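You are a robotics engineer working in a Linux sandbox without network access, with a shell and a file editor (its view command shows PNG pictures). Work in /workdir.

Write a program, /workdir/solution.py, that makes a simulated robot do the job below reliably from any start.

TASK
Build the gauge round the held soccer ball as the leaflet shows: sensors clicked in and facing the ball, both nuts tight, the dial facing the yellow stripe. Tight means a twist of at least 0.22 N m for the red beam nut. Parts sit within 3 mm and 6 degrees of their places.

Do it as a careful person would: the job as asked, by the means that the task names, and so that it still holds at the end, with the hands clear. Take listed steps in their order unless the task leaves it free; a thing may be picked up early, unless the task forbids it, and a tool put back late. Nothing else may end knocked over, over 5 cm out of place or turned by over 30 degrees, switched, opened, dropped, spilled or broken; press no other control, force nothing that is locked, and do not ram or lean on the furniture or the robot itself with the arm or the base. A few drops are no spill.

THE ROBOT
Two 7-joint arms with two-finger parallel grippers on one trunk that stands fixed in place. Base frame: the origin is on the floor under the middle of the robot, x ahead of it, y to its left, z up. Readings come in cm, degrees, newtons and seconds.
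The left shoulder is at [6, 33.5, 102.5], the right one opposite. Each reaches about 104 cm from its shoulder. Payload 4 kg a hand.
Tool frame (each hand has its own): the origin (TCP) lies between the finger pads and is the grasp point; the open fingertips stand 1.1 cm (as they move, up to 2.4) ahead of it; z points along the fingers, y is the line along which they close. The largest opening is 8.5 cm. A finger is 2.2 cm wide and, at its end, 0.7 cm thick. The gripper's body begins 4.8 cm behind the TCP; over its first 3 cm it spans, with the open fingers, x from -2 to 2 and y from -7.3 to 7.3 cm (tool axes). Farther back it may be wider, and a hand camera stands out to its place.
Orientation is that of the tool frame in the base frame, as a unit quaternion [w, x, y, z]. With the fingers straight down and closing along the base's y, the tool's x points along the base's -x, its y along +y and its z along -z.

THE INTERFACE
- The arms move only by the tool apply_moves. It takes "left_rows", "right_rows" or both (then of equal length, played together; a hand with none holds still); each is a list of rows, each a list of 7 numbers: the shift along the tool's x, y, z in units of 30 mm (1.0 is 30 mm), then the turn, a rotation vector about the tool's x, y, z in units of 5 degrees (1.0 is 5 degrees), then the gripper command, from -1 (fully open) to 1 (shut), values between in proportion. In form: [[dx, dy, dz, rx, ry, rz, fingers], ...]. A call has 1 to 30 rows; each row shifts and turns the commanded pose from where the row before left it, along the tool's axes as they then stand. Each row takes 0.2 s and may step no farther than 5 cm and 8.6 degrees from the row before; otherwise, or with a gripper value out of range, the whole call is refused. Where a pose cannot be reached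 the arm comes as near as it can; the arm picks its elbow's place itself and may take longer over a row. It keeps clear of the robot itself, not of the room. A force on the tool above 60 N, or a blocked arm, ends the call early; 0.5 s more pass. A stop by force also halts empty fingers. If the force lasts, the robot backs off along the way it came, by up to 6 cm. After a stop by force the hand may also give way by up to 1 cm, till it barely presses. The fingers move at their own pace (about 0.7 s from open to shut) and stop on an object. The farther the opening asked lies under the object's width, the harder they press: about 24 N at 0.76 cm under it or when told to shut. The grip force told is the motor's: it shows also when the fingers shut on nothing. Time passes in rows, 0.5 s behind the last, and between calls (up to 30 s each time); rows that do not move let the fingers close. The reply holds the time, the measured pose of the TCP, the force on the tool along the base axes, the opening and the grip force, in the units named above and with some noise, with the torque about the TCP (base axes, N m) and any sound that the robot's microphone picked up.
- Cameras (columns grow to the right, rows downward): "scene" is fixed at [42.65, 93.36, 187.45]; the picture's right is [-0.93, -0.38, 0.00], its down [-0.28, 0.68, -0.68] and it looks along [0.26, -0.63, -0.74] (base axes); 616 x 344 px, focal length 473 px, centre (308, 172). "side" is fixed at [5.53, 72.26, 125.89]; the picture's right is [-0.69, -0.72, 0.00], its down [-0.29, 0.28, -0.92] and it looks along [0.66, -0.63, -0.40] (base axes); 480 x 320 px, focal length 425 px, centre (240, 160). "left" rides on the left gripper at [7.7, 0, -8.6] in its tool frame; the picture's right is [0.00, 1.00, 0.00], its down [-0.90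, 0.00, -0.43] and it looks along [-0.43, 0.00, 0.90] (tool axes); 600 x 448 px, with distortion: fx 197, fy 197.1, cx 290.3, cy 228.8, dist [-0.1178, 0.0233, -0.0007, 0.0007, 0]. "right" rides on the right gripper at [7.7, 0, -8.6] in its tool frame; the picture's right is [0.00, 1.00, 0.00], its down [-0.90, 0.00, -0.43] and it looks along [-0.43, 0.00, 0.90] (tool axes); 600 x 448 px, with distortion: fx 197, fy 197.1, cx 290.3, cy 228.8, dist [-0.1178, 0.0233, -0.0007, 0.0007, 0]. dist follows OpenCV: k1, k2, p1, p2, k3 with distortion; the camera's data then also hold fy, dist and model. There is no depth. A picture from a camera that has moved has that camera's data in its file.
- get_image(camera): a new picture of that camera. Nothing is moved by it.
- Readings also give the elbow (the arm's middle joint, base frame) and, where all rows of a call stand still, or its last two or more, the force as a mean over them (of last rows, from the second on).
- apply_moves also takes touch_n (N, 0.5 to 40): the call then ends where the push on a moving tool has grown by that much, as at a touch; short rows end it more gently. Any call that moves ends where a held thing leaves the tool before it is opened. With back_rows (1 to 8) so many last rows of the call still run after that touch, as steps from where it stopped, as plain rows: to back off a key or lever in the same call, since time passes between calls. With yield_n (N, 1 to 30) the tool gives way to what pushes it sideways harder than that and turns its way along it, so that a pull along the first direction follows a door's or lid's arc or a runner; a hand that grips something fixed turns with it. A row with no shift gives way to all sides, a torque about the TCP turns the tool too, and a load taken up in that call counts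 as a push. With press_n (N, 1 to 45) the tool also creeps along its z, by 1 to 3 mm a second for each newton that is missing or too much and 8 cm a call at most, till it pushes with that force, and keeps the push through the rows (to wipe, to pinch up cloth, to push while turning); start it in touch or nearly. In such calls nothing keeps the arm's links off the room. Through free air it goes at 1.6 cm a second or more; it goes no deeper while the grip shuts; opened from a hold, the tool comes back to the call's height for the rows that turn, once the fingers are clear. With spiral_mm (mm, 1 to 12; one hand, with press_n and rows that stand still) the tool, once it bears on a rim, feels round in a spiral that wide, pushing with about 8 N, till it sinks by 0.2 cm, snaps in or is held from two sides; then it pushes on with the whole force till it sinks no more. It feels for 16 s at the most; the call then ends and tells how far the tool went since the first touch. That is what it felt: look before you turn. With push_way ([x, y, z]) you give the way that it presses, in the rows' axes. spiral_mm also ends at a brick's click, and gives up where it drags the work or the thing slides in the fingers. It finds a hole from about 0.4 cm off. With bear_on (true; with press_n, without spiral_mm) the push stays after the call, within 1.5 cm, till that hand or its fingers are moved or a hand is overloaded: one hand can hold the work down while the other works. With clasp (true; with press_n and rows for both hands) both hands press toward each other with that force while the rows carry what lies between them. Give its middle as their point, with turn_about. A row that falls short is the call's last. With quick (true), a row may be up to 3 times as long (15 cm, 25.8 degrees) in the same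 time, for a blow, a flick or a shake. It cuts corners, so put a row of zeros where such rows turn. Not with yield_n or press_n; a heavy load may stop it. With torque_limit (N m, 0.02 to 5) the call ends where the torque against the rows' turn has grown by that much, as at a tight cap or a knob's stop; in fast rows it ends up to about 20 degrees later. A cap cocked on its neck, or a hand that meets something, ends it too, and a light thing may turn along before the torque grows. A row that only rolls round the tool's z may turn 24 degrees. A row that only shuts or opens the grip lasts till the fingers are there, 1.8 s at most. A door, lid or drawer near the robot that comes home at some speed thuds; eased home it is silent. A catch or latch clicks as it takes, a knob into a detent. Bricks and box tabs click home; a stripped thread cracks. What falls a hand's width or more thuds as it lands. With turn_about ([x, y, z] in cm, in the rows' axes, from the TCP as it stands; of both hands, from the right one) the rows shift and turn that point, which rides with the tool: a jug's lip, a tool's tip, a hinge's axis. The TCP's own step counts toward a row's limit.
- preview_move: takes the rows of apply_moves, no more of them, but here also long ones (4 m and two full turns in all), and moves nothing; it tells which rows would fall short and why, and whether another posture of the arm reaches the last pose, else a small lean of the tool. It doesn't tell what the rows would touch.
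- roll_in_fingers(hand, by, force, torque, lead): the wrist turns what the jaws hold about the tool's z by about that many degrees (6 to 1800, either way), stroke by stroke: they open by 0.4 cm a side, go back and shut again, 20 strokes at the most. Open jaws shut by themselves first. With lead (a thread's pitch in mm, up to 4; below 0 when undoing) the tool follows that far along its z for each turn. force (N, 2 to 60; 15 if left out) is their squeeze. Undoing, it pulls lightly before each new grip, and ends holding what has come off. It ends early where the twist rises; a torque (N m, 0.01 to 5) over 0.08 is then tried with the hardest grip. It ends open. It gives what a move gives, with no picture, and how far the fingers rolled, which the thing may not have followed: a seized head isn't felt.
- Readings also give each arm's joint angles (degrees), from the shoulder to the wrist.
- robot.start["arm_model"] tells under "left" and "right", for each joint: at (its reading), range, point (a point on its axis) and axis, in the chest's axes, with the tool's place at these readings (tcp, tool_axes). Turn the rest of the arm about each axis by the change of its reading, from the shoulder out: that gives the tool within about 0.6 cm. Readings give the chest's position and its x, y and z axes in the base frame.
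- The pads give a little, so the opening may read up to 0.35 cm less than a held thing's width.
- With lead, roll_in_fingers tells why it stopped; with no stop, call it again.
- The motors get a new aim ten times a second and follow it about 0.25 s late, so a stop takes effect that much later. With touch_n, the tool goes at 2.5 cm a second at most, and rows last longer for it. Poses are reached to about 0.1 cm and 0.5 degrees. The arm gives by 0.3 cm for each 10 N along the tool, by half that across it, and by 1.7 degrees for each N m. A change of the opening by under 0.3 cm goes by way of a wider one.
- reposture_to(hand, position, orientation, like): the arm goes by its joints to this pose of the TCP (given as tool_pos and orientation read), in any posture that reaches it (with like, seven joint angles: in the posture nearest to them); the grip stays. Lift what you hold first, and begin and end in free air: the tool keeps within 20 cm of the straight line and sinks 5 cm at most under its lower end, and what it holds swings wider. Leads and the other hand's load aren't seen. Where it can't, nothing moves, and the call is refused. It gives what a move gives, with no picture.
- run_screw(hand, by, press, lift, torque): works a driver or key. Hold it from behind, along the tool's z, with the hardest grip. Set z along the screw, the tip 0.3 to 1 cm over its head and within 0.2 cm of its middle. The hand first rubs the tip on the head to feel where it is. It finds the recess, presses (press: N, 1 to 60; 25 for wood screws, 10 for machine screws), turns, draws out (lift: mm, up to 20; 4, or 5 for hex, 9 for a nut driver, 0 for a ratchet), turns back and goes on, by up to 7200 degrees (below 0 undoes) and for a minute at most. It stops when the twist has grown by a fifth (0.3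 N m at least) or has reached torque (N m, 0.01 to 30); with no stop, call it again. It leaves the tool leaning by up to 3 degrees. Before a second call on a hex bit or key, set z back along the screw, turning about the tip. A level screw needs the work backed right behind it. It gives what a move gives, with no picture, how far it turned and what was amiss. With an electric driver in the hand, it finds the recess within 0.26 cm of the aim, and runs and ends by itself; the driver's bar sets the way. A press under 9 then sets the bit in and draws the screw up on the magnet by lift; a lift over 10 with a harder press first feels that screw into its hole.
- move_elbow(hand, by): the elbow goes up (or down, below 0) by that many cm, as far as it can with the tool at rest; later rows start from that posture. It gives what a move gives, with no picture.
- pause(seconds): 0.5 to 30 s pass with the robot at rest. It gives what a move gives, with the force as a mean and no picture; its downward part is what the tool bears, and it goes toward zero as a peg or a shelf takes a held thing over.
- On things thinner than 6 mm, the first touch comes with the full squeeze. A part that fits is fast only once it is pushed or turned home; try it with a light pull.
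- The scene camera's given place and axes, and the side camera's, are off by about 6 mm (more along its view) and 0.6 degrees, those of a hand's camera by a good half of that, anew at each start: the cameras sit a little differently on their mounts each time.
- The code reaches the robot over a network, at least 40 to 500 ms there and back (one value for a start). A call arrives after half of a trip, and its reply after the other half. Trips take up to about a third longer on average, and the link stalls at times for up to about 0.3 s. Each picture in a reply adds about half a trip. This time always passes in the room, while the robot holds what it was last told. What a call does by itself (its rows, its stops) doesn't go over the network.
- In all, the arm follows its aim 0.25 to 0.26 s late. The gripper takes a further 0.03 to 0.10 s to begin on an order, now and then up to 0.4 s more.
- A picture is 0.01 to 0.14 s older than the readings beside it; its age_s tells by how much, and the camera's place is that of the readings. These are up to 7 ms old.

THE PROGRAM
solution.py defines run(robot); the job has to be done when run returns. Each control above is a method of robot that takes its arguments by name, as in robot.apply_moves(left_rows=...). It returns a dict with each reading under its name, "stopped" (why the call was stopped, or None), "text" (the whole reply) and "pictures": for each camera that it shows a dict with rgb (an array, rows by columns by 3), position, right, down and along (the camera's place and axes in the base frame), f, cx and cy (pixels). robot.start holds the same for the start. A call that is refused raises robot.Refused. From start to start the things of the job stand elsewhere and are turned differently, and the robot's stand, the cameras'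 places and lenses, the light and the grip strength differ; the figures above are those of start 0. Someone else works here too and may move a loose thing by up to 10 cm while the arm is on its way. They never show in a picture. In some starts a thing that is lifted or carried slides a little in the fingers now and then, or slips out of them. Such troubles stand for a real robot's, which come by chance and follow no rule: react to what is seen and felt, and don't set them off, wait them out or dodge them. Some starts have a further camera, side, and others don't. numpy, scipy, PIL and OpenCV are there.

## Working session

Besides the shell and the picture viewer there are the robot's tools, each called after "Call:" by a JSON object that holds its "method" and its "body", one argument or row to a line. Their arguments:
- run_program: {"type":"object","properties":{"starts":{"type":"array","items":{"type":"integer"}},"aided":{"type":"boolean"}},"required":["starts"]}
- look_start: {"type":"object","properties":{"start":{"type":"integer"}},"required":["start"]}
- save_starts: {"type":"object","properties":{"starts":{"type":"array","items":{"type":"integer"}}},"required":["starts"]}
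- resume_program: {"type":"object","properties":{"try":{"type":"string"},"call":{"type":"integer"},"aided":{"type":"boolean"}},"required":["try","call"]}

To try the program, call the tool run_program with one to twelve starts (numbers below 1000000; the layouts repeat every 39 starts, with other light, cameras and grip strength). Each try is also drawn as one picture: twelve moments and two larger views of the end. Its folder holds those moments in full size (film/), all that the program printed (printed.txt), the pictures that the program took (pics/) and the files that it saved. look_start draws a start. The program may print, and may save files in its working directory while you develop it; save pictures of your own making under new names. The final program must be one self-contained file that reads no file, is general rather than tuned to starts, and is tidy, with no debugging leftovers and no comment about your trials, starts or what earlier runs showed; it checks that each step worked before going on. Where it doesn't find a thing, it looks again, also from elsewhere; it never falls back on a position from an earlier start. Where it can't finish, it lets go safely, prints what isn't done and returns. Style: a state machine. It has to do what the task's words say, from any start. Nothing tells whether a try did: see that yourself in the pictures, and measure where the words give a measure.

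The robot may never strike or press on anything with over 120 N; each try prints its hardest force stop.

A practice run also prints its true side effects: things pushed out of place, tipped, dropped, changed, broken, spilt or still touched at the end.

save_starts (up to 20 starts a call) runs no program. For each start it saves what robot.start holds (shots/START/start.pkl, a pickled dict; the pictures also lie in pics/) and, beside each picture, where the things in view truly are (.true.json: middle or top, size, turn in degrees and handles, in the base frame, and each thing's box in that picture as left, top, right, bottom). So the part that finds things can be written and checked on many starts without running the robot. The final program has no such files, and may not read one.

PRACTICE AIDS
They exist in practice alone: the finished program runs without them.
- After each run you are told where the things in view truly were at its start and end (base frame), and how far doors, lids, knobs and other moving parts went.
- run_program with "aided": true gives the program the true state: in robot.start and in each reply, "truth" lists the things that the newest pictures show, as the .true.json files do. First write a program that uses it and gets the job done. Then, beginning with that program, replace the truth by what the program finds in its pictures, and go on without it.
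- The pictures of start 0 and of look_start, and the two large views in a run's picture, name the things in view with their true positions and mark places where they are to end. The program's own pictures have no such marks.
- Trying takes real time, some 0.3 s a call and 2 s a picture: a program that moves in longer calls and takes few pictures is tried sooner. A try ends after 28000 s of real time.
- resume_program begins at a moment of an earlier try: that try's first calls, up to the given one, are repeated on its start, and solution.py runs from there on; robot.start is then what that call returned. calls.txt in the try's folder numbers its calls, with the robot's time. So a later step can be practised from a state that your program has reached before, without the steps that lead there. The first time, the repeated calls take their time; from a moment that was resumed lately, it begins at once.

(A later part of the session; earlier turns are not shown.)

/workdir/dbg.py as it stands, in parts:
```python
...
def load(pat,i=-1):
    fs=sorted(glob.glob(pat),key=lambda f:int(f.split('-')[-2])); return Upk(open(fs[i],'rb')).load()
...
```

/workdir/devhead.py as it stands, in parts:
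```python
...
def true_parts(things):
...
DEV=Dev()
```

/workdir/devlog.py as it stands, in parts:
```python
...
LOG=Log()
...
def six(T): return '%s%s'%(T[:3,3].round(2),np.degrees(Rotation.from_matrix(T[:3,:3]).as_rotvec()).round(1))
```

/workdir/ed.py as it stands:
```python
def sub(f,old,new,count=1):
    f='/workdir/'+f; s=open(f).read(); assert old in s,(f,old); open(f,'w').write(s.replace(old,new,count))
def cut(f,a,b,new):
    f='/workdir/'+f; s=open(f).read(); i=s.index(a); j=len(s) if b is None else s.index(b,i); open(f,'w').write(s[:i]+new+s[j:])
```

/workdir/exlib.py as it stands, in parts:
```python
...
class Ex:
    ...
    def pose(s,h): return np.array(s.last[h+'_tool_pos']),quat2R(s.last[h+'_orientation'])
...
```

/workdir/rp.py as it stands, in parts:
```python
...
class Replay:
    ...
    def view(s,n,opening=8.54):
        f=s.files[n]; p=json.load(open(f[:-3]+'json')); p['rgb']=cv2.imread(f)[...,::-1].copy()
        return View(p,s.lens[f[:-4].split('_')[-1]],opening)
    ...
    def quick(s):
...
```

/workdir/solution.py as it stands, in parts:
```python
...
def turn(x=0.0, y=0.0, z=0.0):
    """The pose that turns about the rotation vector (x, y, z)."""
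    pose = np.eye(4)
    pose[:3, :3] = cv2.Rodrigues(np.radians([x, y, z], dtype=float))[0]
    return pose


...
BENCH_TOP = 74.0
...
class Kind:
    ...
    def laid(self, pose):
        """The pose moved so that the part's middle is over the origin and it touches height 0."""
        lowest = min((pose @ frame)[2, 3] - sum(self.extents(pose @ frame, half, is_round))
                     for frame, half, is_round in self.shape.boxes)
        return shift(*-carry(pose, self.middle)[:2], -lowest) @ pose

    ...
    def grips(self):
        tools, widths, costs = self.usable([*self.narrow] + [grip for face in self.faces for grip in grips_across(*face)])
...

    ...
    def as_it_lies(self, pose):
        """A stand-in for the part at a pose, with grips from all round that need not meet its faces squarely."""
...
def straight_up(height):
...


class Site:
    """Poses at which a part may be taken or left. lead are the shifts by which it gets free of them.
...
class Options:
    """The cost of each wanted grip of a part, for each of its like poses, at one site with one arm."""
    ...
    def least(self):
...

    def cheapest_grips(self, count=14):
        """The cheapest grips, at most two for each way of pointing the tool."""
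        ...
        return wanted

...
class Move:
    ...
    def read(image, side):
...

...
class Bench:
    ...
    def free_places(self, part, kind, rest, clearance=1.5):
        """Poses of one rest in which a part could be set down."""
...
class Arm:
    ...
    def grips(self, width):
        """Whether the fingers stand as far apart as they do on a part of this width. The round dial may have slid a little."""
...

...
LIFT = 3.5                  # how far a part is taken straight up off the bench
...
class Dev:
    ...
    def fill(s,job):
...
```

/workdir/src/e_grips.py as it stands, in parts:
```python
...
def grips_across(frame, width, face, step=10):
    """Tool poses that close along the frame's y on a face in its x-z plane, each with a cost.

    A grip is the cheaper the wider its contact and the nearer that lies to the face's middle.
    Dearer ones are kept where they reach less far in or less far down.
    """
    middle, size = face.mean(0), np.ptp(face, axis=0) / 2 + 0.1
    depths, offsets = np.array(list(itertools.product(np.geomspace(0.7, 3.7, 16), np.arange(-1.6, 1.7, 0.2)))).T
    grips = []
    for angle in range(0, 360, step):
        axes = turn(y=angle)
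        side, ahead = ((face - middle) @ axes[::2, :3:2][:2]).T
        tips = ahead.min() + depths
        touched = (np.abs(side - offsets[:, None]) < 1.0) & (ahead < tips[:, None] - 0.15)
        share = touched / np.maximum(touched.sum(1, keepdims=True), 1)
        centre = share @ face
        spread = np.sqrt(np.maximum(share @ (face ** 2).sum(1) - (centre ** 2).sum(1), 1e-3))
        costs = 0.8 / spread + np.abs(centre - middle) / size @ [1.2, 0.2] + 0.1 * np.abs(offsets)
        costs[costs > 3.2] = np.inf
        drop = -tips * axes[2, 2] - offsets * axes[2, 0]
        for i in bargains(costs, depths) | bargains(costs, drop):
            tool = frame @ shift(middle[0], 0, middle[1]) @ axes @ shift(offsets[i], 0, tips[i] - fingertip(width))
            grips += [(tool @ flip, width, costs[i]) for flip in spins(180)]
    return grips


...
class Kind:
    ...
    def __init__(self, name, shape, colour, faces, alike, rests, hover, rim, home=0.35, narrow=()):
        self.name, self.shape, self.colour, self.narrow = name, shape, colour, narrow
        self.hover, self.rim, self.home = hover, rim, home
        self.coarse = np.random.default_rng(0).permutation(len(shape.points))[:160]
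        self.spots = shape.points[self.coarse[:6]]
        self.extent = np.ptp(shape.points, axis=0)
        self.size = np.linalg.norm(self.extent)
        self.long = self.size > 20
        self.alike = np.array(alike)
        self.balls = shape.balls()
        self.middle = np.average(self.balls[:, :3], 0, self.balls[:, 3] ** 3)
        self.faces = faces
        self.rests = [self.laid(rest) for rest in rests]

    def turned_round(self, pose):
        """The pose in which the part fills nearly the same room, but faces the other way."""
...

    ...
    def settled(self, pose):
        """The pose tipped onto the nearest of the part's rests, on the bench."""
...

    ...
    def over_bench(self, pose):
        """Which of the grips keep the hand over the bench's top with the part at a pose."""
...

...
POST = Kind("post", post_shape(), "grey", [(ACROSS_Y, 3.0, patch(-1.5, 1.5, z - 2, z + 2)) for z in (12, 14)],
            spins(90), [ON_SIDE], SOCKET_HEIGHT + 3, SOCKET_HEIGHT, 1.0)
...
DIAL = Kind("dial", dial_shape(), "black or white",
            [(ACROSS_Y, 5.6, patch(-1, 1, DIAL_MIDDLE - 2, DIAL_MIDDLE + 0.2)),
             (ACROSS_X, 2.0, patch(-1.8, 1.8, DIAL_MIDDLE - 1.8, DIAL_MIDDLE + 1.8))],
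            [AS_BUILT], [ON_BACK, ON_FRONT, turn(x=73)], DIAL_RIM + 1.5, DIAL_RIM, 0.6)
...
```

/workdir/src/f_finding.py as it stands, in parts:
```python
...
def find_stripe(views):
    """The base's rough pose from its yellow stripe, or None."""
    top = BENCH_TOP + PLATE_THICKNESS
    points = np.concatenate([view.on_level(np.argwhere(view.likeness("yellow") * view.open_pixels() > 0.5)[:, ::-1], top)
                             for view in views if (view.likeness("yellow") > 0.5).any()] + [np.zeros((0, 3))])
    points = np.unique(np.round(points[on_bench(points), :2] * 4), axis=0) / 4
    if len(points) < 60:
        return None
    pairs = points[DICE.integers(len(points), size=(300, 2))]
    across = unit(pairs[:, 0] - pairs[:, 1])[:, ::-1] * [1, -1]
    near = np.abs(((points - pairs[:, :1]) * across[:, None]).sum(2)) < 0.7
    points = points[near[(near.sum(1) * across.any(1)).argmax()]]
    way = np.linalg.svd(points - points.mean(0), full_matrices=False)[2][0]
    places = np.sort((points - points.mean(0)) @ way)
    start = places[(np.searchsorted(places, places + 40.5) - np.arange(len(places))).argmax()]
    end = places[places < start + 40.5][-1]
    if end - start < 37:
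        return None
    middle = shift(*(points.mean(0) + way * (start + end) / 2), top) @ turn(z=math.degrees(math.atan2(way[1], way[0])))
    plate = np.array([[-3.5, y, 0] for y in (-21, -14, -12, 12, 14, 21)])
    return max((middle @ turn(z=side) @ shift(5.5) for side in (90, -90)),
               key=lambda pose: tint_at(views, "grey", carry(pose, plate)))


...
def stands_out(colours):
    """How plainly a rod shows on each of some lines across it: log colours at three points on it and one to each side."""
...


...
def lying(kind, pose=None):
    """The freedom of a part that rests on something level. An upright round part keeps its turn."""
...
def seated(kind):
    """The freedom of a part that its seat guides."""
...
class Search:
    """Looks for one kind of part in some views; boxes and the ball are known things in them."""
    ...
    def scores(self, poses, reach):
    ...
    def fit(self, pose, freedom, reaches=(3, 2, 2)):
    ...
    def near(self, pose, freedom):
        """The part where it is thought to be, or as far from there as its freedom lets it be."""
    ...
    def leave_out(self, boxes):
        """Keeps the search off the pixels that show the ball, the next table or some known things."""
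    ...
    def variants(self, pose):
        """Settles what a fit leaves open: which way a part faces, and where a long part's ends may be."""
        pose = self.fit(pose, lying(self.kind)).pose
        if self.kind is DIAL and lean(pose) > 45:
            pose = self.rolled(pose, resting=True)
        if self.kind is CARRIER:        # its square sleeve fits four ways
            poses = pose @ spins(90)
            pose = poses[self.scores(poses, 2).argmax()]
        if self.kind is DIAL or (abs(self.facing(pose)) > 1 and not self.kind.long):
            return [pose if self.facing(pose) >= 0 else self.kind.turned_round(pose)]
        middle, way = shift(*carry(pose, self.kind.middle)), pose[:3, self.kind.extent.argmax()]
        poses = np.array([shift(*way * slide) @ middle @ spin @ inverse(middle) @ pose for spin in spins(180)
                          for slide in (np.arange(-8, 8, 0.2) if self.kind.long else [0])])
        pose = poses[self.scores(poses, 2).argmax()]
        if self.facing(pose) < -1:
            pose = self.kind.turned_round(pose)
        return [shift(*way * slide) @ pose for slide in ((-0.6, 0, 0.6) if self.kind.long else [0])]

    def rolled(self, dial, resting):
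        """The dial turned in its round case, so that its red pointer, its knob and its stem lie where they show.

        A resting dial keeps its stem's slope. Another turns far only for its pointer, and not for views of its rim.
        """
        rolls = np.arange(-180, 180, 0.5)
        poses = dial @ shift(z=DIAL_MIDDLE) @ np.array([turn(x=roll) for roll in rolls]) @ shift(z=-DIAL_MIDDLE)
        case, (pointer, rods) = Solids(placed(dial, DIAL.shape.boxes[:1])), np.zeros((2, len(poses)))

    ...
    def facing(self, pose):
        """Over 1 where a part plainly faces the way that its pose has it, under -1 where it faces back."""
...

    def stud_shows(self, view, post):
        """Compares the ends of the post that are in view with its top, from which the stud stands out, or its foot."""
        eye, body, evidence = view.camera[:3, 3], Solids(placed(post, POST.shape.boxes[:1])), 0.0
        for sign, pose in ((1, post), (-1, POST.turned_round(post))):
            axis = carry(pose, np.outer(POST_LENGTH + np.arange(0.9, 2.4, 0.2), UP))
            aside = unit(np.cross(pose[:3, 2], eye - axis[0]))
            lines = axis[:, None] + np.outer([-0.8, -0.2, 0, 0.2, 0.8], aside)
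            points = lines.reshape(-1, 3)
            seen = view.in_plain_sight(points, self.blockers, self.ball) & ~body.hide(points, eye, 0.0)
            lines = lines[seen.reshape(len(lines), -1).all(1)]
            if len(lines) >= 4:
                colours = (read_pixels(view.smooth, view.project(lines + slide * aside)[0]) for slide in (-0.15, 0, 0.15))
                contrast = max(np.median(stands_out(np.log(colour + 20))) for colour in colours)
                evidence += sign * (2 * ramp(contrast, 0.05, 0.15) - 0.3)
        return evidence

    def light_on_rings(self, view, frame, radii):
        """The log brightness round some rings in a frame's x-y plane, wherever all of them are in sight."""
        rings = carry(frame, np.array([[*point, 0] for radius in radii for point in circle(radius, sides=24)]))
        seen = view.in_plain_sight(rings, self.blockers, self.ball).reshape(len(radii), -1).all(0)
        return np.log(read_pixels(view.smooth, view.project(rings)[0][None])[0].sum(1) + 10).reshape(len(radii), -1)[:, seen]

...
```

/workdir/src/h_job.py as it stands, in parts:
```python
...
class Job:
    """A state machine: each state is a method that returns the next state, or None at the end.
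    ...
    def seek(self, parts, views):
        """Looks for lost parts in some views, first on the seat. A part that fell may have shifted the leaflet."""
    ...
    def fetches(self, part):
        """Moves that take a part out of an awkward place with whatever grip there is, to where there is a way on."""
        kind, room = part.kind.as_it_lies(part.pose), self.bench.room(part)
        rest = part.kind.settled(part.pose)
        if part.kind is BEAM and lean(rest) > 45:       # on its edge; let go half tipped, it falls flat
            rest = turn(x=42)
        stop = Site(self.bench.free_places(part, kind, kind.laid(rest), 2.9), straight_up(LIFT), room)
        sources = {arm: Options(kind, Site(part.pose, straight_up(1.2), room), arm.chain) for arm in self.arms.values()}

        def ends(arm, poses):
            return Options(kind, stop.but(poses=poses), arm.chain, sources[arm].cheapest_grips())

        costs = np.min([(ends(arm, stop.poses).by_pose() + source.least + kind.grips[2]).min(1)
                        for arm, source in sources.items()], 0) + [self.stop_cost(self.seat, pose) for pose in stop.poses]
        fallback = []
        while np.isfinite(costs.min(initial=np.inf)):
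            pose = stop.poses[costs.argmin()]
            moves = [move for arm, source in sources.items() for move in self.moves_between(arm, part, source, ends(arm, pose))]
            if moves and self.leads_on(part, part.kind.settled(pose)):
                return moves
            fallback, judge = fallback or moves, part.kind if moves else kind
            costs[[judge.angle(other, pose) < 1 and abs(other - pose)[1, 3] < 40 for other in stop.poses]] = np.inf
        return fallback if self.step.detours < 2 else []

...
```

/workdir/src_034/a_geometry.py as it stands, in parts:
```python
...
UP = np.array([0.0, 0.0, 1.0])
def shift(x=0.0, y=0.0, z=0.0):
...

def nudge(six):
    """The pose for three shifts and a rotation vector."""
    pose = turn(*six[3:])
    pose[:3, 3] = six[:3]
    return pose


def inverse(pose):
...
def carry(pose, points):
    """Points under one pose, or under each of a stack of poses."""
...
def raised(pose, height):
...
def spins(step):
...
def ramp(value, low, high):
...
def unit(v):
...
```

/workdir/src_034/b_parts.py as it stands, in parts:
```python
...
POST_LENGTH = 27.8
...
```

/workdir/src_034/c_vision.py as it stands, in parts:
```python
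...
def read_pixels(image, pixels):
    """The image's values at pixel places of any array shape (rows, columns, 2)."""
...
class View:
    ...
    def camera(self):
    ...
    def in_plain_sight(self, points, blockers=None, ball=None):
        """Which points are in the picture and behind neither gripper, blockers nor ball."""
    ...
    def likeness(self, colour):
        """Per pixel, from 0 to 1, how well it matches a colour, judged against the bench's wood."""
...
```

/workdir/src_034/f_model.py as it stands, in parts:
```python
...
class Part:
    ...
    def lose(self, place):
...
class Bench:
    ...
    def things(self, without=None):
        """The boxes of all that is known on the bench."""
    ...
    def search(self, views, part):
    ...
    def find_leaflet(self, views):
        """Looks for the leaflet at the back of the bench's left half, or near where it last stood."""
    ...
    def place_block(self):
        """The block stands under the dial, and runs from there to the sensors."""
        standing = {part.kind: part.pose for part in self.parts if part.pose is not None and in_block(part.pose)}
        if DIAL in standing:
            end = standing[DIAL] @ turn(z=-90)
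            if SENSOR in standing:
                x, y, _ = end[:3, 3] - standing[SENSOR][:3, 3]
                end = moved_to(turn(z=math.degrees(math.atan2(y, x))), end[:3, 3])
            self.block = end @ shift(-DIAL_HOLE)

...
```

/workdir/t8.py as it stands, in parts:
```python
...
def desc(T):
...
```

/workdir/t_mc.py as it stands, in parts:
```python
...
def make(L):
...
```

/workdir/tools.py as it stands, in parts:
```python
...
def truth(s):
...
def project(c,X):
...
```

View /workdir/o.png

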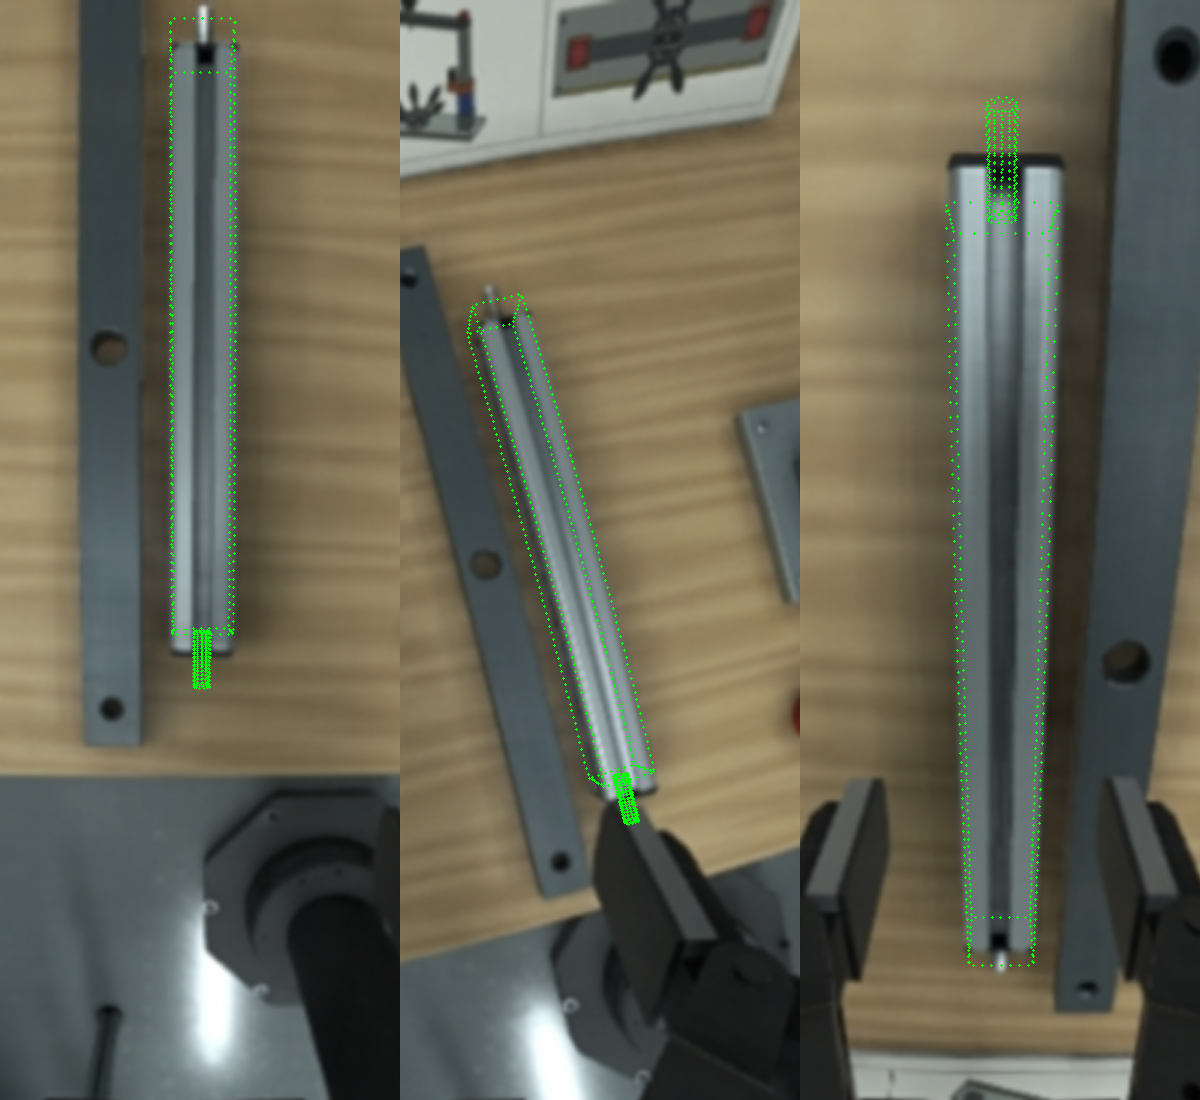

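```bash
cd /workdir && cat > t_122b.py <<'EOF'
from rp import *
import tools
S.LOG.f=open('/dev/null','w')
r=Replay('034_start122'); vs=r.quick(); b=r.bench; DEV.start=122
for K,p in true_parts(tools.truth(122%39)): next(q for q in b.parts if q.kind is K and q.pose is None).pose=p
b.find_leaflet(vs); b.place_block()
P=[p for p in b.parts if p.kind is POST]; T=P[1].pose; print(P[1].middle)
P[0].pose=b.base@shift(0,-17.5); P[1].lose(P[1].middle)
V=[r.view(n) for n in (135,138)]
s=b.search(V,P[1]); s.leave_out(b.things(P[1]))
m=s.near(T,lying(POST)); print(carry(m.pose,POST.middle),m.support,m.score)
for d in np.arange(-3,3.1,0.5):
    o=[]
    for p in (m.pose@shift(z=d),POST.turned_round(m.pose@shift(z=d))):
        f=s.fit(p,lying(POST)); o.append('sc %.3f fac %.1f | fit %.1f sup %.2f sc %.3f fac %.1f'%(s.scores(p[None],2)[0],s.facing(p),carry(f.pose,13.9*UP)[0],f.support,f.score,s.facing(f.pose)))
    print(d,'   ||   '.join(o))
EOF
cd /tmp/w_start0; export OPENBLAS_NUM_THREADS=1; timeout 200 python3 /workdir/t_122b.py; sed -n 150,246p /workdir/src/c_vision.py; grep -n "def tell" -A8 /workdir/src/a_geometry.py
```

```text
[71.776 24.9   75.5  ]
[71.808 25.268 75.492] 0.7482014388489209 0.714347544089816
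-3.0 sc 0.549 fac 3.1 | fit 68.9 sup 0.62 sc 0.553 fac 1.7   ||   sc 0.579 fac -3.1 | fit 68.8 sup 0.63 sc 0.585 fac -2.1
-2.5 sc 0.553 fac 3.1 | fit 69.4 sup 0.63 sc 0.555 fac 1.7   ||   sc 0.585 fac -3.1 | fit 69.4 sup 0.63 sc 0.580 fac -2.0
-2.0 sc 0.569 fac 3.1 | fit 69.6 sup 0.64 sc 0.557 fac 1.7   ||   sc 0.586 fac -3.1 | fit 69.5 sup 0.63 sc 0.583 fac -1.9
-1.5 sc 0.652 fac 2.4 | fit 70.3 sup 0.63 sc 0.652 fac 2.3   ||   sc 0.590 fac -2.4 | fit 70.2 sup 0.65 sc 0.593 fac -1.7
-1.0 sc 0.657 fac 2.4 | fit 70.6 sup 0.67 sc 0.666 fac 2.2   ||   sc 0.602 fac -2.4 | fit 70.8 sup 0.66 sc 0.615 fac -2.0
-0.5 sc 0.693 fac 2.7 | fit 71.2 sup 0.71 sc 0.691 fac 2.8   ||   sc 0.640 fac -2.7 | fit 71.5 sup 0.66 sc 0.646 fac -2.9
0.0 sc 0.714 fac 3.3 | fit 71.7 sup 0.75 sc 0.714 fac 3.3   ||   sc 0.658 fac -3.3 | fit 71.7 sup 0.69 sc 0.664 fac -3.3
0.5 sc 0.711 fac 3.7 | fit 72.1 sup 0.72 sc 0.725 fac 3.7   ||   sc 0.700 fac -3.7 | fit 72.1 sup 0.68 sc 0.695 fac -3.7
1.0 sc 0.670 fac 2.0 | fit 72.8 sup 0.69 sc 0.674 fac 2.0   ||   sc 0.712 fac -2.0 | fit 72.6 sup 0.67 sc 0.701 fac -2.0
1.5 sc 0.649 fac -0.6 | fit 73.4 sup 0.67 sc 0.652 fac -2.0   ||   sc 0.725 fac 0.6 | fit 73.2 sup 0.68 sc 0.726 fac 0.0
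2.0 sc 0.634 fac -2.0 | fit 73.8 sup 0.66 sc 0.633 fac -2.0   ||   sc 0.666 fac 2.0 | fit 73.8 sup 0.64 sc 0.665 fac 2.0
2.5 sc 0.572 fac -3.7 | fit 74.1 sup 0.66 sc 0.598 fac -2.6   ||   sc 0.632 fac 3.7 | fit 74.4 sup 0.65 sc 0.628 fac 3.7
3.0 sc 0.556 fac -3.7 | fit 74.8 sup 0.64 sc 0.562 fac -2.3   ||   sc 0.587 fac 3.7 | fit 74.8 sup 0.67 sc 0.583 fac 3.7
    return shown[~own.hide(shape.points[shown], eye, -0.04) & ((touching < 2) | silhouette[shown])]


def nearest_edges(image, pixels, normals, reach):
    """Along each normal, the offset to the most telling edge within reach, and its contrast."""
    offsets = np.arange(-reach - 1.5, reach + 1.6, 0.5)
    line = pixels[:, None] + offsets[None, :, None] * normals[:, None]
    side = (normals[:, ::-1] * [-1.2, 1.2])[:, None]
    profile = sum(read_pixels(image, line + k * side) for k in (-1, 0, 1)) / 3
    slope = np.linalg.norm(profile[:, 4:] - profile[:, :-4], axis=2)
    left, middle, right = slope[:, :-2], slope[:, 1:-1], slope[:, 2:]
    places = offsets[3:-3]
    merit = np.sqrt(middle) * ((middle >= left) & (middle > right)) * np.exp(-0.5 * (places / (0.8 * reach)) ** 2)
    best = merit.argmax(1)
    rows = np.arange(len(best))
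    left, middle, right = left[rows, best], middle[rows, best], right[rows, best]
    fine = 0.25 * (left - right) / np.minimum(left - 2 * middle + right, -1e-6)
    return places[best] + np.clip(fine, -0.25, 0.25), middle * (merit[rows, best] > 0)


class Sighting:
    """One shape in one view. place(values) gives the shape's pose, mount(values) the camera's."""

    def __init__(self, view, shape, place, blockers=None, ball=None, mount=None):
        self.view, self.shape, self.place = view, shape, place
        self.blockers, self.ball = blockers, ball
        self.mount = mount or (lambda values: view.lens.mount)

    def pixels(self, values, points):
        to_camera = inverse(self.view.tool @ self.mount(values)) @ self.place(values)
        return self.view.lens.project(carry(to_camera, points))[0]

    def pick(self, values):
        pose = self.place(values)
        shown = visible_edges(self.shape, carry(inverse(pose), self.view.camera[:3, 3]))
        return shown[self.view.in_plain_sight(carry(pose, self.shape.points[shown]), self.blockers, self.ball)]

    def measure(self, values, reach):
        shown = self.pick(values)
        self.points = self.shape.points[shown]
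        self.found = self.normals = np.zeros((0, 2))
        self.weights = np.zeros(0)
        if len(shown):
            pixels = self.pixels(values, self.points)
            along = unit(self.pixels(values, self.points + 0.05 * self.shape.tangents[shown]) - pixels)
            self.normals = along[:, ::-1] * [-1, 1]
            offsets, contrast = nearest_edges(self.view.smooth, pixels, self.normals, reach)
            self.found = pixels + offsets[:, None] * self.normals
            self.weights = ramp(contrast, 4, 22)

    def misses(self, values):
        return ((self.pixels(values, self.points) - self.found) * self.normals).sum(1)

    def hits(self, values):
        """Which edge samples lie on an edge of the picture."""
        return (np.abs(self.misses(values)) < 1.0) & (self.weights > 0.15)


class PadSighting(Sighting):
    """The camera's own open fingers in one view."""

    def __init__(self, view, mount):
        super().__init__(view, PADS, lambda values: view.tool, mount=mount)

    def pick(self, values):
        return np.arange(len(PADS.points))


class Fit:
    """Moves values until the sightings' edges lie on the pictures' edges.

    spread tells how far each value may be from zero. Afterwards, count is how many of the edge
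    samples in sight lie on an edge, and support is their share.
    """

    def __init__(self, sightings, spread, values=None, reaches=(4, 3, 2, 2)):
        spread = np.asarray(spread, float)
        values = np.zeros(len(spread)) if values is None else np.array(values, float)

        def misses(at):
            return np.concatenate([sighting.misses(at) for sighting in sightings])

        for reach in reaches:
            for sighting in sightings:
                sighting.measure(values, reach)
            contrast = np.concatenate([sighting.weights for sighting in sightings])
            miss = misses(values)
            slopes = np.array([(misses(values + step) - miss) / 0.01 for step in np.eye(len(values)) * 0.01]).T
            step = np.zeros(len(values))
            for scale in (0.5, 0.35, 0.25, 0.25):
                weights = contrast / (1 + ((miss + slopes @ step) / (scale * reach)) ** 2) ** 2
                normal = slopes.T @ (slopes * weights[:, None]) + np.diag(spread ** -2)
                step = -np.linalg.solve(normal, slopes.T @ (weights * miss) + values / spread ** 2)
            values = values + step
        hits = np.concatenate([sighting.hits(values) for sighting in sightings])
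        self.values, self.count, self.samples = values, int(hits.sum()), len(hits)
        self.support = self.count / max(self.samples, 1)
156:    def tell(self, inside, outside):
157-        """Points that must show the body's colour and points that must not; they tell its ends."""
158-        self.telltales = np.r_[np.c_[inside, np.ones(len(inside))], np.c_[outside, -np.ones(len(outside))]]
159-        return self
160-
161-    def drop(self, unwanted):
162-        for name in ("points", "tangents", "normals_a", "normals_b", "kinds"):
163-            setattr(self, name, getattr(self, name)[~unwanted])
164-        return self
```

```bash
cd /workdir && cat > e1.py <<'EOF'
from ed import *
cut('src/f_finding.py','        if self.kind is DIAL or (abs(self.facing(pose)) > 1','    def rolled(','''        if self.kind.long:
            pose = self.slid([pose, self.kind.turned_round(pose)], np.arange(-8, 8, 0.2))[0]
            if self.facing(pose) < -1:
                pose = self.slid([self.kind.turned_round(pose)], np.arange(-3, 3, 0.2))[0]
            return self.slid([pose], (-0.6, 0, 0.6))
        if self.kind is DIAL or abs(self.facing(pose)) > 1:
            return [pose if self.facing(pose) >= 0 else self.kind.turned_round(pose)]
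        middle = shift(*carry(pose, self.kind.middle))
        return self.slid(middle @ spins(180) @ inverse(middle) @ pose, [0])[:1]

    def slid(self, poses, slides):
        """Some poses, each slid along the part's length by some distances; the best come first."""
        way = np.eye(3)[self.kind.extent.argmax()]
        poses = np.array([pose @ shift(*way * slide) for pose in poses for slide in slides])
        return poses[np.argsort(-self.scores(poses, 2), kind="stable")]

''')
cut('src/f_finding.py','    def stud_shows(','    def light_on_rings(','''    def stud_shows(self, view, post):
        """Compares the ends of a lying post with its top, whose thin stud stands out against the wood, or its foot."""
        lengths = []
        for pose in (post, POST.turned_round(post)):
            axis = carry(pose, np.outer(POST_LENGTH + np.arange(-1, 4, 0.2), UP))
            aside = unit(np.cross(pose[:3, 2], view.camera[:3, 3] - axis[0]))
            lines = axis[:, None] + np.outer([-0.8, -0.2, 0, 0.2, 0.8], aside)
            seen = view.in_plain_sight(lines.reshape(-1, 3), self.blockers, self.ball).reshape(len(lines), -1).all(1)
            pixels = view.project(lines)[0]
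            on_wood = read_pixels(view.likeness("grey"), pixels)[:, ::4].mean(1) < 0.3
            lengths.append(0.2 * (seen & on_wood & (stands_out(np.log(read_pixels(view.smooth, pixels) + 20)) > 0.08)).sum())
        DEV.lengths = lengths  # dev
        return 2 * (ramp(lengths[0], 0.4, 1.2) - ramp(lengths[1], 0.4, 1.2))

''')
EOF
python3 e1.py; python3 build.py dev; cat > t_stud.py <<'EOF'
from rp import *
import tools,sys
S.LOG.f=open('/dev/null','w')
rows=[]
for run in sys.argv[2:]:
    r=Replay(run); vs=r.quick(); n=int(run.split('start')[1]); DEV.start=n
    T=true_parts(tools.truth(n%39))
    for K,p in T: next(q for q in r.bench.parts if q.kind is K and q.pose is None).pose=p
    for part in r.bench.parts:
        if part.kind is not POST: continue
        se=r.bench.search(vs,part); m=se.fit(part.pose,lying(POST),(4,3,2,2))
        for v,k in zip(vs,r.ns):
          for d in (-2,-1,0,1,2):
            f=se.stud_shows(v,m.pose@shift(z=d)); rows.append((run,k,'lying',d,f,*DEV.lengths))
    for q in r.bench.parts: q.pose=None
    for k in r.ns[13:24]:
        v=r.view(k,5)
        for y in (-17.5,17.5):
            pose=r.bench.base@shift(0,y,0); se=Search([v],POST,r.bench.things(),r.bench.ball); m=se.fit(pose,seated(POST))
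            if m.sure and m.support>0.7:
                f=se.stud_shows(v,m.pose); rows.append((run,k,'standing',0,f,*DEV.lengths))
pickle.dump(rows,open(sys.argv[1],'wb'))
EOF
export OPENBLAS_NUM_THREADS=1; cd /tmp/w_start0
(timeout 400 python3 /workdir/t_stud.py a.pkl $(for s in 120 121 122 123 124 125 126 127 128 129; do echo 034_start$s; done) &
timeout 400 python3 /workdir/t_stud.py b.pkl $(for s in 110 111 112 113 114 115 116 117 118 119; do echo 031_start$s; done) & wait)
cat > rep.py <<'EOF'
import pickle,numpy as np
R=pickle.load(open('a.pkl','rb'))+pickle.load(open('b.pkl','rb'))
for mode in('lying','standing'):
  for d in(-2,-1,0,1,2):
        v=np.array([r[4:] for r in R if r[2]==mode and r[3]==d])
        if len(v): print(mode,d,len(v),'pos>1',(v[:,0]>1).sum(),'neg',(v[:,0]<-0.01).sum(),'neg<-1',(v[:,0]<-1).sum(),'max foot len',np.sort(v[:,2])[-5:].round(1))
EOF
python3 rep.py; timeout 200 python3 /workdir/t_122b.py | cut -c1-25;  timeout 200 python3 /workdir/t_122.py | grep -v found
```

```text
lying -2 440 pos>1 152 neg 0 neg<-1 0 max foot len [0.  0.  0.2 0.2 0.2]
lying -1 440 pos>1 181 neg 0 neg<-1 0 max foot len [0.4 0.6 0.6 0.6 0.8]
lying 0 440 pos>1 181 neg 0 neg<-1 0 max foot len [0.6 0.6 0.6 0.6 0.8]
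lying 1 440 pos>1 181 neg 0 neg<-1 0 max foot len [0.6 0.6 0.6 0.6 0.8]
lying 2 440 pos>1 180 neg 0 neg<-1 0 max foot len [0.6 0.6 0.6 0.6 0.8]
standing 0 63 pos>1 1 neg 0 neg<-1 0 max foot len [0. 0. 0. 0. 0.]
[71.776 24.9   75.5  ]
[71.808 25.268 75.492] 0.
-3.0 sc 0.549 fac 0.0 | f
-2.5 sc 0.553 fac 0.0 | f
-2.0 sc 0.569 fac 2.0 | f
-1.5 sc 0.652 fac 3.5 | f
-1.0 sc 0.657 fac 4.0 | f
-0.5 sc 0.693 fac 3.5 | f
0.0 sc 0.714 fac 4.0 | fi
0.5 sc 0.711 fac 3.5 | fi
1.0 sc 0.670 fac 4.0 | fi
1.5 sc 0.649 fac 3.5 | fi
2.0 sc 0.634 fac 4.0 | fi
2.5 sc 0.572 fac 3.5 | fi
3.0 sc 0.556 fac 2.0 | fi
leaflet [97.7  24.13 74.02][ 0.   0.  -1.8] 0.98 363 0.72
true [1. 0. 0.]
[ 1.  0. -0.] [71.8 25.3 75.4] 3.5
[ 1.  0. -0.] [72.2 25.3 75.4] 3.5
[ 1.  0. -0.] [71.7 25.3 75.4] 3.5
2.0 [ 1. -0. -0.]
[484, 525, 528, 571, 577, 580, 583, 586, 590, 593, 596, 599, 602, 605, 608, 611, 615, 618, 621, 624, 630, 633, 636, 639, 643, 646, 649, 652, 656, 659, 665, 668, 672, 675, 678, 681, 684, 687, 690, 693]
```

```bash
cd /workdir && cp solution.py /tmp/mvsol/ && cat > t_tip.py <<'EOF'
import sys; sys.argv=['x','BEAM','0','0']
exec(open('/workdir/t_mc.py').read())
job=make(18); b=job.bench; step=[s for s in job.steps if s.kind is K][0]; part=[p for p in b.parts if p.kind is K][0]
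for s in job.steps:
    if s is step: break
    p=next(p for p in b.parts if p.kind is s.kind and not p.built and p is not part); p.pose=b.base@s.seat; p.built=s.done=True
job.step=step
for x,y,yaw in ((77,29,152),(75.5,31.5,-78)):
  part.pose=shift(x,y,74)@turn(z=yaw)@K.rests[1]
  kind,room=K.as_it_lies(part.pose),b.room(part); arm=job.arms['left']
  src=Options(kind,Site(part.pose,straight_up(1.2),room),arm.chain)
  tot=src.least+kind.grips[2]
  print('grips',len(tot),np.isfinite(tot).sum())
  for a in (42,44):
    stop=Site(b.free_places(part,kind,kind.laid(turn(x=a)),2.9),straight_up(LIFT),room); print(len(stop.poses))
    e=Options(kind,stop,arm.chain,src.cheapest_grips())
    for i in np.flatnonzero(src.cheapest_grips()): print(a,desc(part.pose@kind.grips[0][i]),kind.grips[1][i],tot[i].round(1),e.least[i])
    t=time.time(); e=Options(kind,stop,arm.chain,np.isfinite(tot)); t2=tot+e.least; print(time.time()-t)
    for i in np.argsort(t2)[:8]: print('  all',desc(part.pose@kind.grips[0][i]),kind.grips[1][i],tot[i].round(1),e.least[i])
    break
EOF
OPENBLAS_NUM_THREADS=1 timeout 200 python3 t_tip.py
```

```text
grips 11186 5271
22
42 p[76.7 29.2 77.4] yaw-30 pitch10 camup 1.9 2.8 inf
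42 p[76.7 29.2 77.4] yaw-30 pitch10 camdown 1.9 2.9 inf
42 p[76.7 29.2 77.2] yaw-30 pitch10 camup 1.9 2.7 inf
42 p[76.7 29.2 77.2] yaw-30 pitch10 camdown 1.9 2.9 inf
42 p[76.4 29.3 77.3] yaw-30 pitch20 camup 1.9 2.8 inf
42 p[76.4 29.3 77.3] yaw-30 pitch20 camdown 1.9 3.1 inf
42 p[76.8 29.1 77.3] yaw-30 pitch20 camup 1.9 2.8 inf
42 p[76.8 29.1 77.3] yaw-30 pitch20 camdown 1.9 3.1 inf
42 p[76.3 29.4 77.3] yaw-30 pitch30 camup 1.9 2.8 inf
42 p[76.5 29.3 77.2] yaw-30 pitch30 camup 1.9 2.8 inf
42 p[76.3 29.4 77.3] yaw-30 pitch40 camup 1.9 2.8 inf
42 p[76.3 29.4 77. ] yaw-30 pitch40 camup 1.9 2.9 inf
42 p[76.  29.6 76.9] yaw-30 pitch50 camup 1.9 2.8 inf
42 p[76.1 29.5 77.1] yaw-30 pitch50 camup 1.9 2.8 inf
2.911142587661743
  all p[76.9 29.1 78.6] yaw-30 pitch10 camup 1.9 3.6 0.8073768
  all p[76.5 29.3 78.5] yaw-30 pitch10 camup 1.9 3.6 0.8497252
  all p[76.9 29.1 78.4] yaw-30 pitch10 camup 1.9 3.4 0.98046005
  all p[76.6 29.3 78.3] yaw-30 pitch10 camup 1.9 3.4 1.0403491
  all p[76.5 29.3 78.6] yaw-30 pitch10 camup 1.9 3.7 0.7879169
  all p[76.9 29.1 78.7] yaw-30 pitch10 camup 1.9 3.7 0.75298226
  all p[76.8 29.1 78.6] yaw-30 pitch20 camup 1.9 3.7 0.8470325
  all p[76.8 29.1 78.2] yaw-30 pitch10 camup 1.9 3.4 1.1462694
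grips 11230 5689
22
42 p[75.5 31.5 77.1] yaw105 pitch0 camdown 2.0 3.1 inf
42 p[75.5 31.5 77.1] yaw105 pitch0 camup 2.0 3.1 inf
42 p[75.4 31.8 77.4] yaw-75 pitch10 camup 2.0 2.9 inf
42 p[75.4 31.8 77.4] yaw-75 pitch10 camdown 2.0 3.1 inf
42 p[75.4 31.8 77.2] yaw-75 pitch10 camup 2.0 2.9 inf
42 p[75.4 31.8 77.2] yaw-75 pitch10 camdown 2.0 3.1 inf
42 p[75.3 32.2 77.3] yaw-75 pitch20 camup 2.0 2.9 inf
42 p[75.4 31.7 77.3] yaw-75 pitch20 camup 2.0 2.8 inf
42 p[75.3 32.3 77.3] yaw-75 pitch30 camup 2.0 2.9 inf
42 p[75.4 32.  77.2] yaw-75 pitch30 camup 2.0 2.9 inf
42 p[75.3 32.2 77.3] yaw-75 pitch40 camup 2.0 2.9 inf
42 p[75.3 32.2 77. ] yaw-75 pitch40 camup 2.0 2.9 inf
42 p[75.2 32.6 76.9] yaw-75 pitch50 camup 2.0 2.9 inf
42 p[75.2 32.5 77.1] yaw-75 pitch50 camup 2.0 2.8 inf
2.516610860824585
  all p[75.4 31.8 78.6] yaw-75 pitch20 camup 2.0 3.7 0.8843111
  all p[75.4 31.7 78.5] yaw-75 pitch20 camup 2.0 3.6 0.9805106
  all p[75.4 31.9 78.3] yaw-75 pitch20 camup 2.0 3.5 1.1815621
  all p[75.4 31.8 78.7] yaw-75 pitch20 camup 2.0 3.9 0.7583749
  all p[75.4 32.  78.5] yaw-75 pitch10 camup 2.0 3.8 0.87605095
  all p[75.4 31.7 78.4] yaw-75 pitch20 camup 2.0 3.5 1.1072571
  all p[75.5 31.6 78.6] yaw-75 pitch10 camup 2.0 3.8 0.8369525
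  all p[75.5 31.6 78.4] yaw-75 pitch10 camup 2.0 3.7 1.0232315
```

```bash
cd /workdir && cat > e1.py <<'EOF'
from ed import *
sub('src/e_grips.py','''        grips = []
        for slide, spin in itertools.product((-7, 0, 7) if self.long else [0], spins(15)[:12]):
            spot = self.middle + slide * np.eye(3)[self.extent.argmax()]
''','''        grips, (x, y, _) = [], pose[:3, :3] @ self.lengthwise
        for slide, spin in itertools.product((-7, 0, 7) if self.long else [0], heading(x, y) @ spins(15)[:12]):
            spot = self.middle + slide * self.lengthwise
''')
sub('src/e_grips.py','''        self.long = self.size > 20
''','''        self.long, self.lengthwise = self.size > 20, np.eye(3)[self.extent.argmax()]
''')
sub('src/f_finding.py','''        way = np.eye(3)[self.kind.extent.argmax()]
        poses = np.array([pose @ shift(*way * slide) for''','''        poses = np.array([pose @ shift(*self.kind.lengthwise * slide) for''')
sub('src/a_geometry.py','''def nudge(''','''def heading(x, y):
    """The pose that turns the x axis about the upright, to point the way of (x, y)."""
    return turn(z=math.degrees(math.atan2(y, x)))


def nudge(''')
sub('src/f_finding.py','turn(z=math.degrees(math.atan2(way[1], way[0])))','heading(*way)')
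sub('src/f_model.py','turn(z=math.degrees(math.atan2(y, x)))','heading(x, y)')
sub('src/h_job.py','''            rest = turn(x=42)
        stop = Site(self.bench.free_places(part, kind, kind.laid(rest), 2.9), straight_up(LIFT), room)
        sources = {arm: Options(kind, Site(part.pose, straight_up(1.2), room), arm.chain) for arm in self.arms.values()}
''','''            rest = kind.laid(turn(x=43))
        stop = Site(self.bench.free_places(part, kind, rest, 2.9), straight_up(LIFT), room)
        site, fitting = Site(part.pose, straight_up(1.2), room), kind.over_bench(raised(rest, BENCH_TOP - 0.3))
        sources = {arm: Options(kind, site, arm.chain, fitting) for arm in self.arms.values()}
''')
sub('src/h_job.py','rest = part.kind.settled(part.pose)','rest = kind.laid(part.kind.settled(part.pose))')
EOF
python3 e1.py; grep -n "heading" src/*.py | cut -c1-120; python3 build.py dev; cp solution.py /tmp/mvsol/; export OPENBLAS_NUM_THREADS=1
(timeout 250 python3 t_mc.py BEAM 1 8 "[(77,29,152,1),(75.5,30,-78,1),(84,21,123,1),(82,32,248,1),(70,33,0,1),(60,25,80,1),(88,0,90,1),(72,20,10,1)]" > o0.txt 2>&1 &)
cat > t_122c.py <<'EOF'
from rp import *
import tools
S.LOG.f=sys.stdout
def setup(run,upto):
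    n=int(run.split('start')[1]); r=Replay(run); vs=r.quick(); DEV.start=n
    R.start=pickle.load(open(f'/workdir/shots/{n}/start.pkl','rb')); job=Job(R()); b=job.bench; b.base=r.bench.base; DEV.fill(job); b.find_leaflet(vs)
    for s in job.steps:
        if s.name==upto: job.step=s; break
        p=next(p for p in b.parts if p.kind is s.kind and not p.built); p.pose=b.base@s.seat; p.built=s.done=True
    return r,job
if __name__=='__main__':
    r,job=setup('034_start122','beam'); b=job.bench; part=b.parts[0]; job.part=part; job.final=True
    for ns in ([630,633],[630,633,636,639],[577,580],[577,580,583,586],[605,608],[615,618]):
        part.lose(np.array([72,-10,104])); V=[r.view(n) for n in ns]; print(ns); job.seek([part],V)
        if part.pose is not None: pickle.dump(part.pose,open('hook.pkl','wb')); print(six(part.pose))
EOF
python3 pv.py o.png 034_start122 6 266 571:659; cd /tmp/w_start0; timeout 250 python3 /workdir/t_122c.py; cat /workdir/o0.txt
```

```text
src/a_geometry.py:36:def heading(x, y):
src/a_geometry.py:91:    """Tool axes: fingers down, swung up by pitch toward the heading yaw, closing level."""
src/e_grips.py:126:        for slide, spin in itertools.product((-7, 0, 7) if self.long else [0], heading(x, y) @ spins(
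src/f_finding.py:51:    middle = shift(*(points.mean(0) + way * (start + end) / 2), top) @ heading(*way)
src/f_model.py:134:                end = moved_to(heading(x, y), end[:3, 3])
leaflet [97.7  24.13 74.02][ 0.   0.  -1.8] 0.98 363 0.72
[630, 633]
leaflet [97.73 24.2  74.02][ 0.1  0.  -1.7] 0.79 132 0.60
  found beam [ 71.9  -9.9 103.8] lean 0 yaw 90 sup 0.00 n 0 sc 0.00 
  found beam [ 70.4 -67.3  79.7] lean 90 yaw -3 sup 0.21 n 37 sc 0.39 
  found beam [ 70.  -67.1  80.1] lean 89 yaw -2 sup 0.30 n 53 sc 0.43 
  found beam [ 70.4 -67.3  79.7] lean 90 yaw -3 sup 0.21 n 37 sc 0.39 
[630, 633, 636, 639]
leaflet [97.73 24.21 74.02][ 0.1  0.  -1.7] 0.79 132 0.61
  found beam [ 71.9  -9.9 103.8] lean 0 yaw 90 sup 0.00 n 0 sc 0.00 
  found beam [ 64.4 -66.1  79. ] lean 0 yaw -8 sup 0.13 n 34 sc 0.29 
  found beam [ 64.4 -66.2  79. ] lean 0 yaw -8 sup 0.13 n 34 sc 0.29 
  found beam [ 64.4 -66.1  79. ] lean 0 yaw -8 sup 0.13 n 34 sc 0.29 
[577, 580]
leaflet [97.69 24.22 74.02][ 0.1  0.  -1.7] 1.00 325 0.69
  found beam [ 71.9  -9.9 103.8] lean 0 yaw 90 sup 0.31 n 198 sc 0.34 
  found beam [88.5 -9.5 74.8] lean 0 yaw 83 sup 0.31 n 111 sc 0.44 
  found beam [88.6 -9.4 74.7] lean 0 yaw 83 sup 0.29 n 105 sc 0.44 
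  found beam [88.5 -9.5 74.8] lean 0 yaw 83 sup 0.31 n 111 sc 0.44 
[577, 580, 583, 586]
leaflet [97.69 24.22 74.03][ 0.2  0.  -1.7] 0.97 512 0.74
  found beam [ 71.9 -10.  103.9] lean 0 yaw 91 sup 0.28 n 200 sc 0.33 
  found beam [ 84.5 -37.2  76. ] lean 0 yaw 83 sup 0.26 n 113 sc 0.42 
  found beam [ 84.5 -37.2  76. ] lean 0 yaw 83 sup 0.26 n 113 sc 0.42 
  found beam [ 84.5 -37.2  76. ] lean 0 yaw 83 sup 0.26 n 113 sc 0.42 
[605, 608]
leaflet [97.69 24.24 74.03][ 0.2  0.  -1.7] 1.00 168 0.62
  found beam [ 71.9 -10.  103.9] lean 0 yaw 90 sup 0.33 n 108 sc 0.41 
  found beam [ 84.8 -37.6  74.8] lean 0 yaw 83 sup 0.44 n 104 sc 0.57 
  found beam [ 84.8 -37.6  74.9] lean 0 yaw 83 sup 0.43 n 103 sc 0.57 
  found beam [ 84.8 -37.6  74.8] lean 0 yaw 83 sup 0.44 n 104 sc 0.57 
[ 84.81 -37.62  74.03][ 0.1 -0.1 82.8]
[615, 618]
leaflet [97.66 24.73 74.03][ 0.2  0.  -1.6] 0.95 94 0.59
  found beam [ 71.3 -10.  103.8] lean 1 yaw 92 sup 0.30 n 29 sc 0.32 
  found beam [104.3 -19.3  74.8] lean 0 yaw 89 sup 0.82 n 31 sc 0.62 
  found beam [104.3 -19.3  74.8] lean 0 yaw 89 sup 0.82 n 31 sc 0.62 
  found beam [104.3 -19.3  74.8] lean 0 yaw 89 sup 0.82 n 31 sc 0.62 
[104.28 -19.26  74.03][ 0.1 -0.  88.5]
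beam 18 (77,29,152,1) lF 4.6 [ yaw-28 pitch50 camup >  yaw2 pitch64 camup] -> [74. 23.] lean 43 | l 8.5 [ yaw-56 pitch65 camup >  yaw-90 pitch55 camup] 11s 171MB
beam 9 (76,30,-78,1) lF 4.7 [ yaw-78 pitch50 camup >  yaw-62 pitch64 camup] -> [74. 23.] lean 43 | r 8.4 [ yaw-4 pitch65 camup >  yaw90 pitch55 camup] 12s 176MB
```

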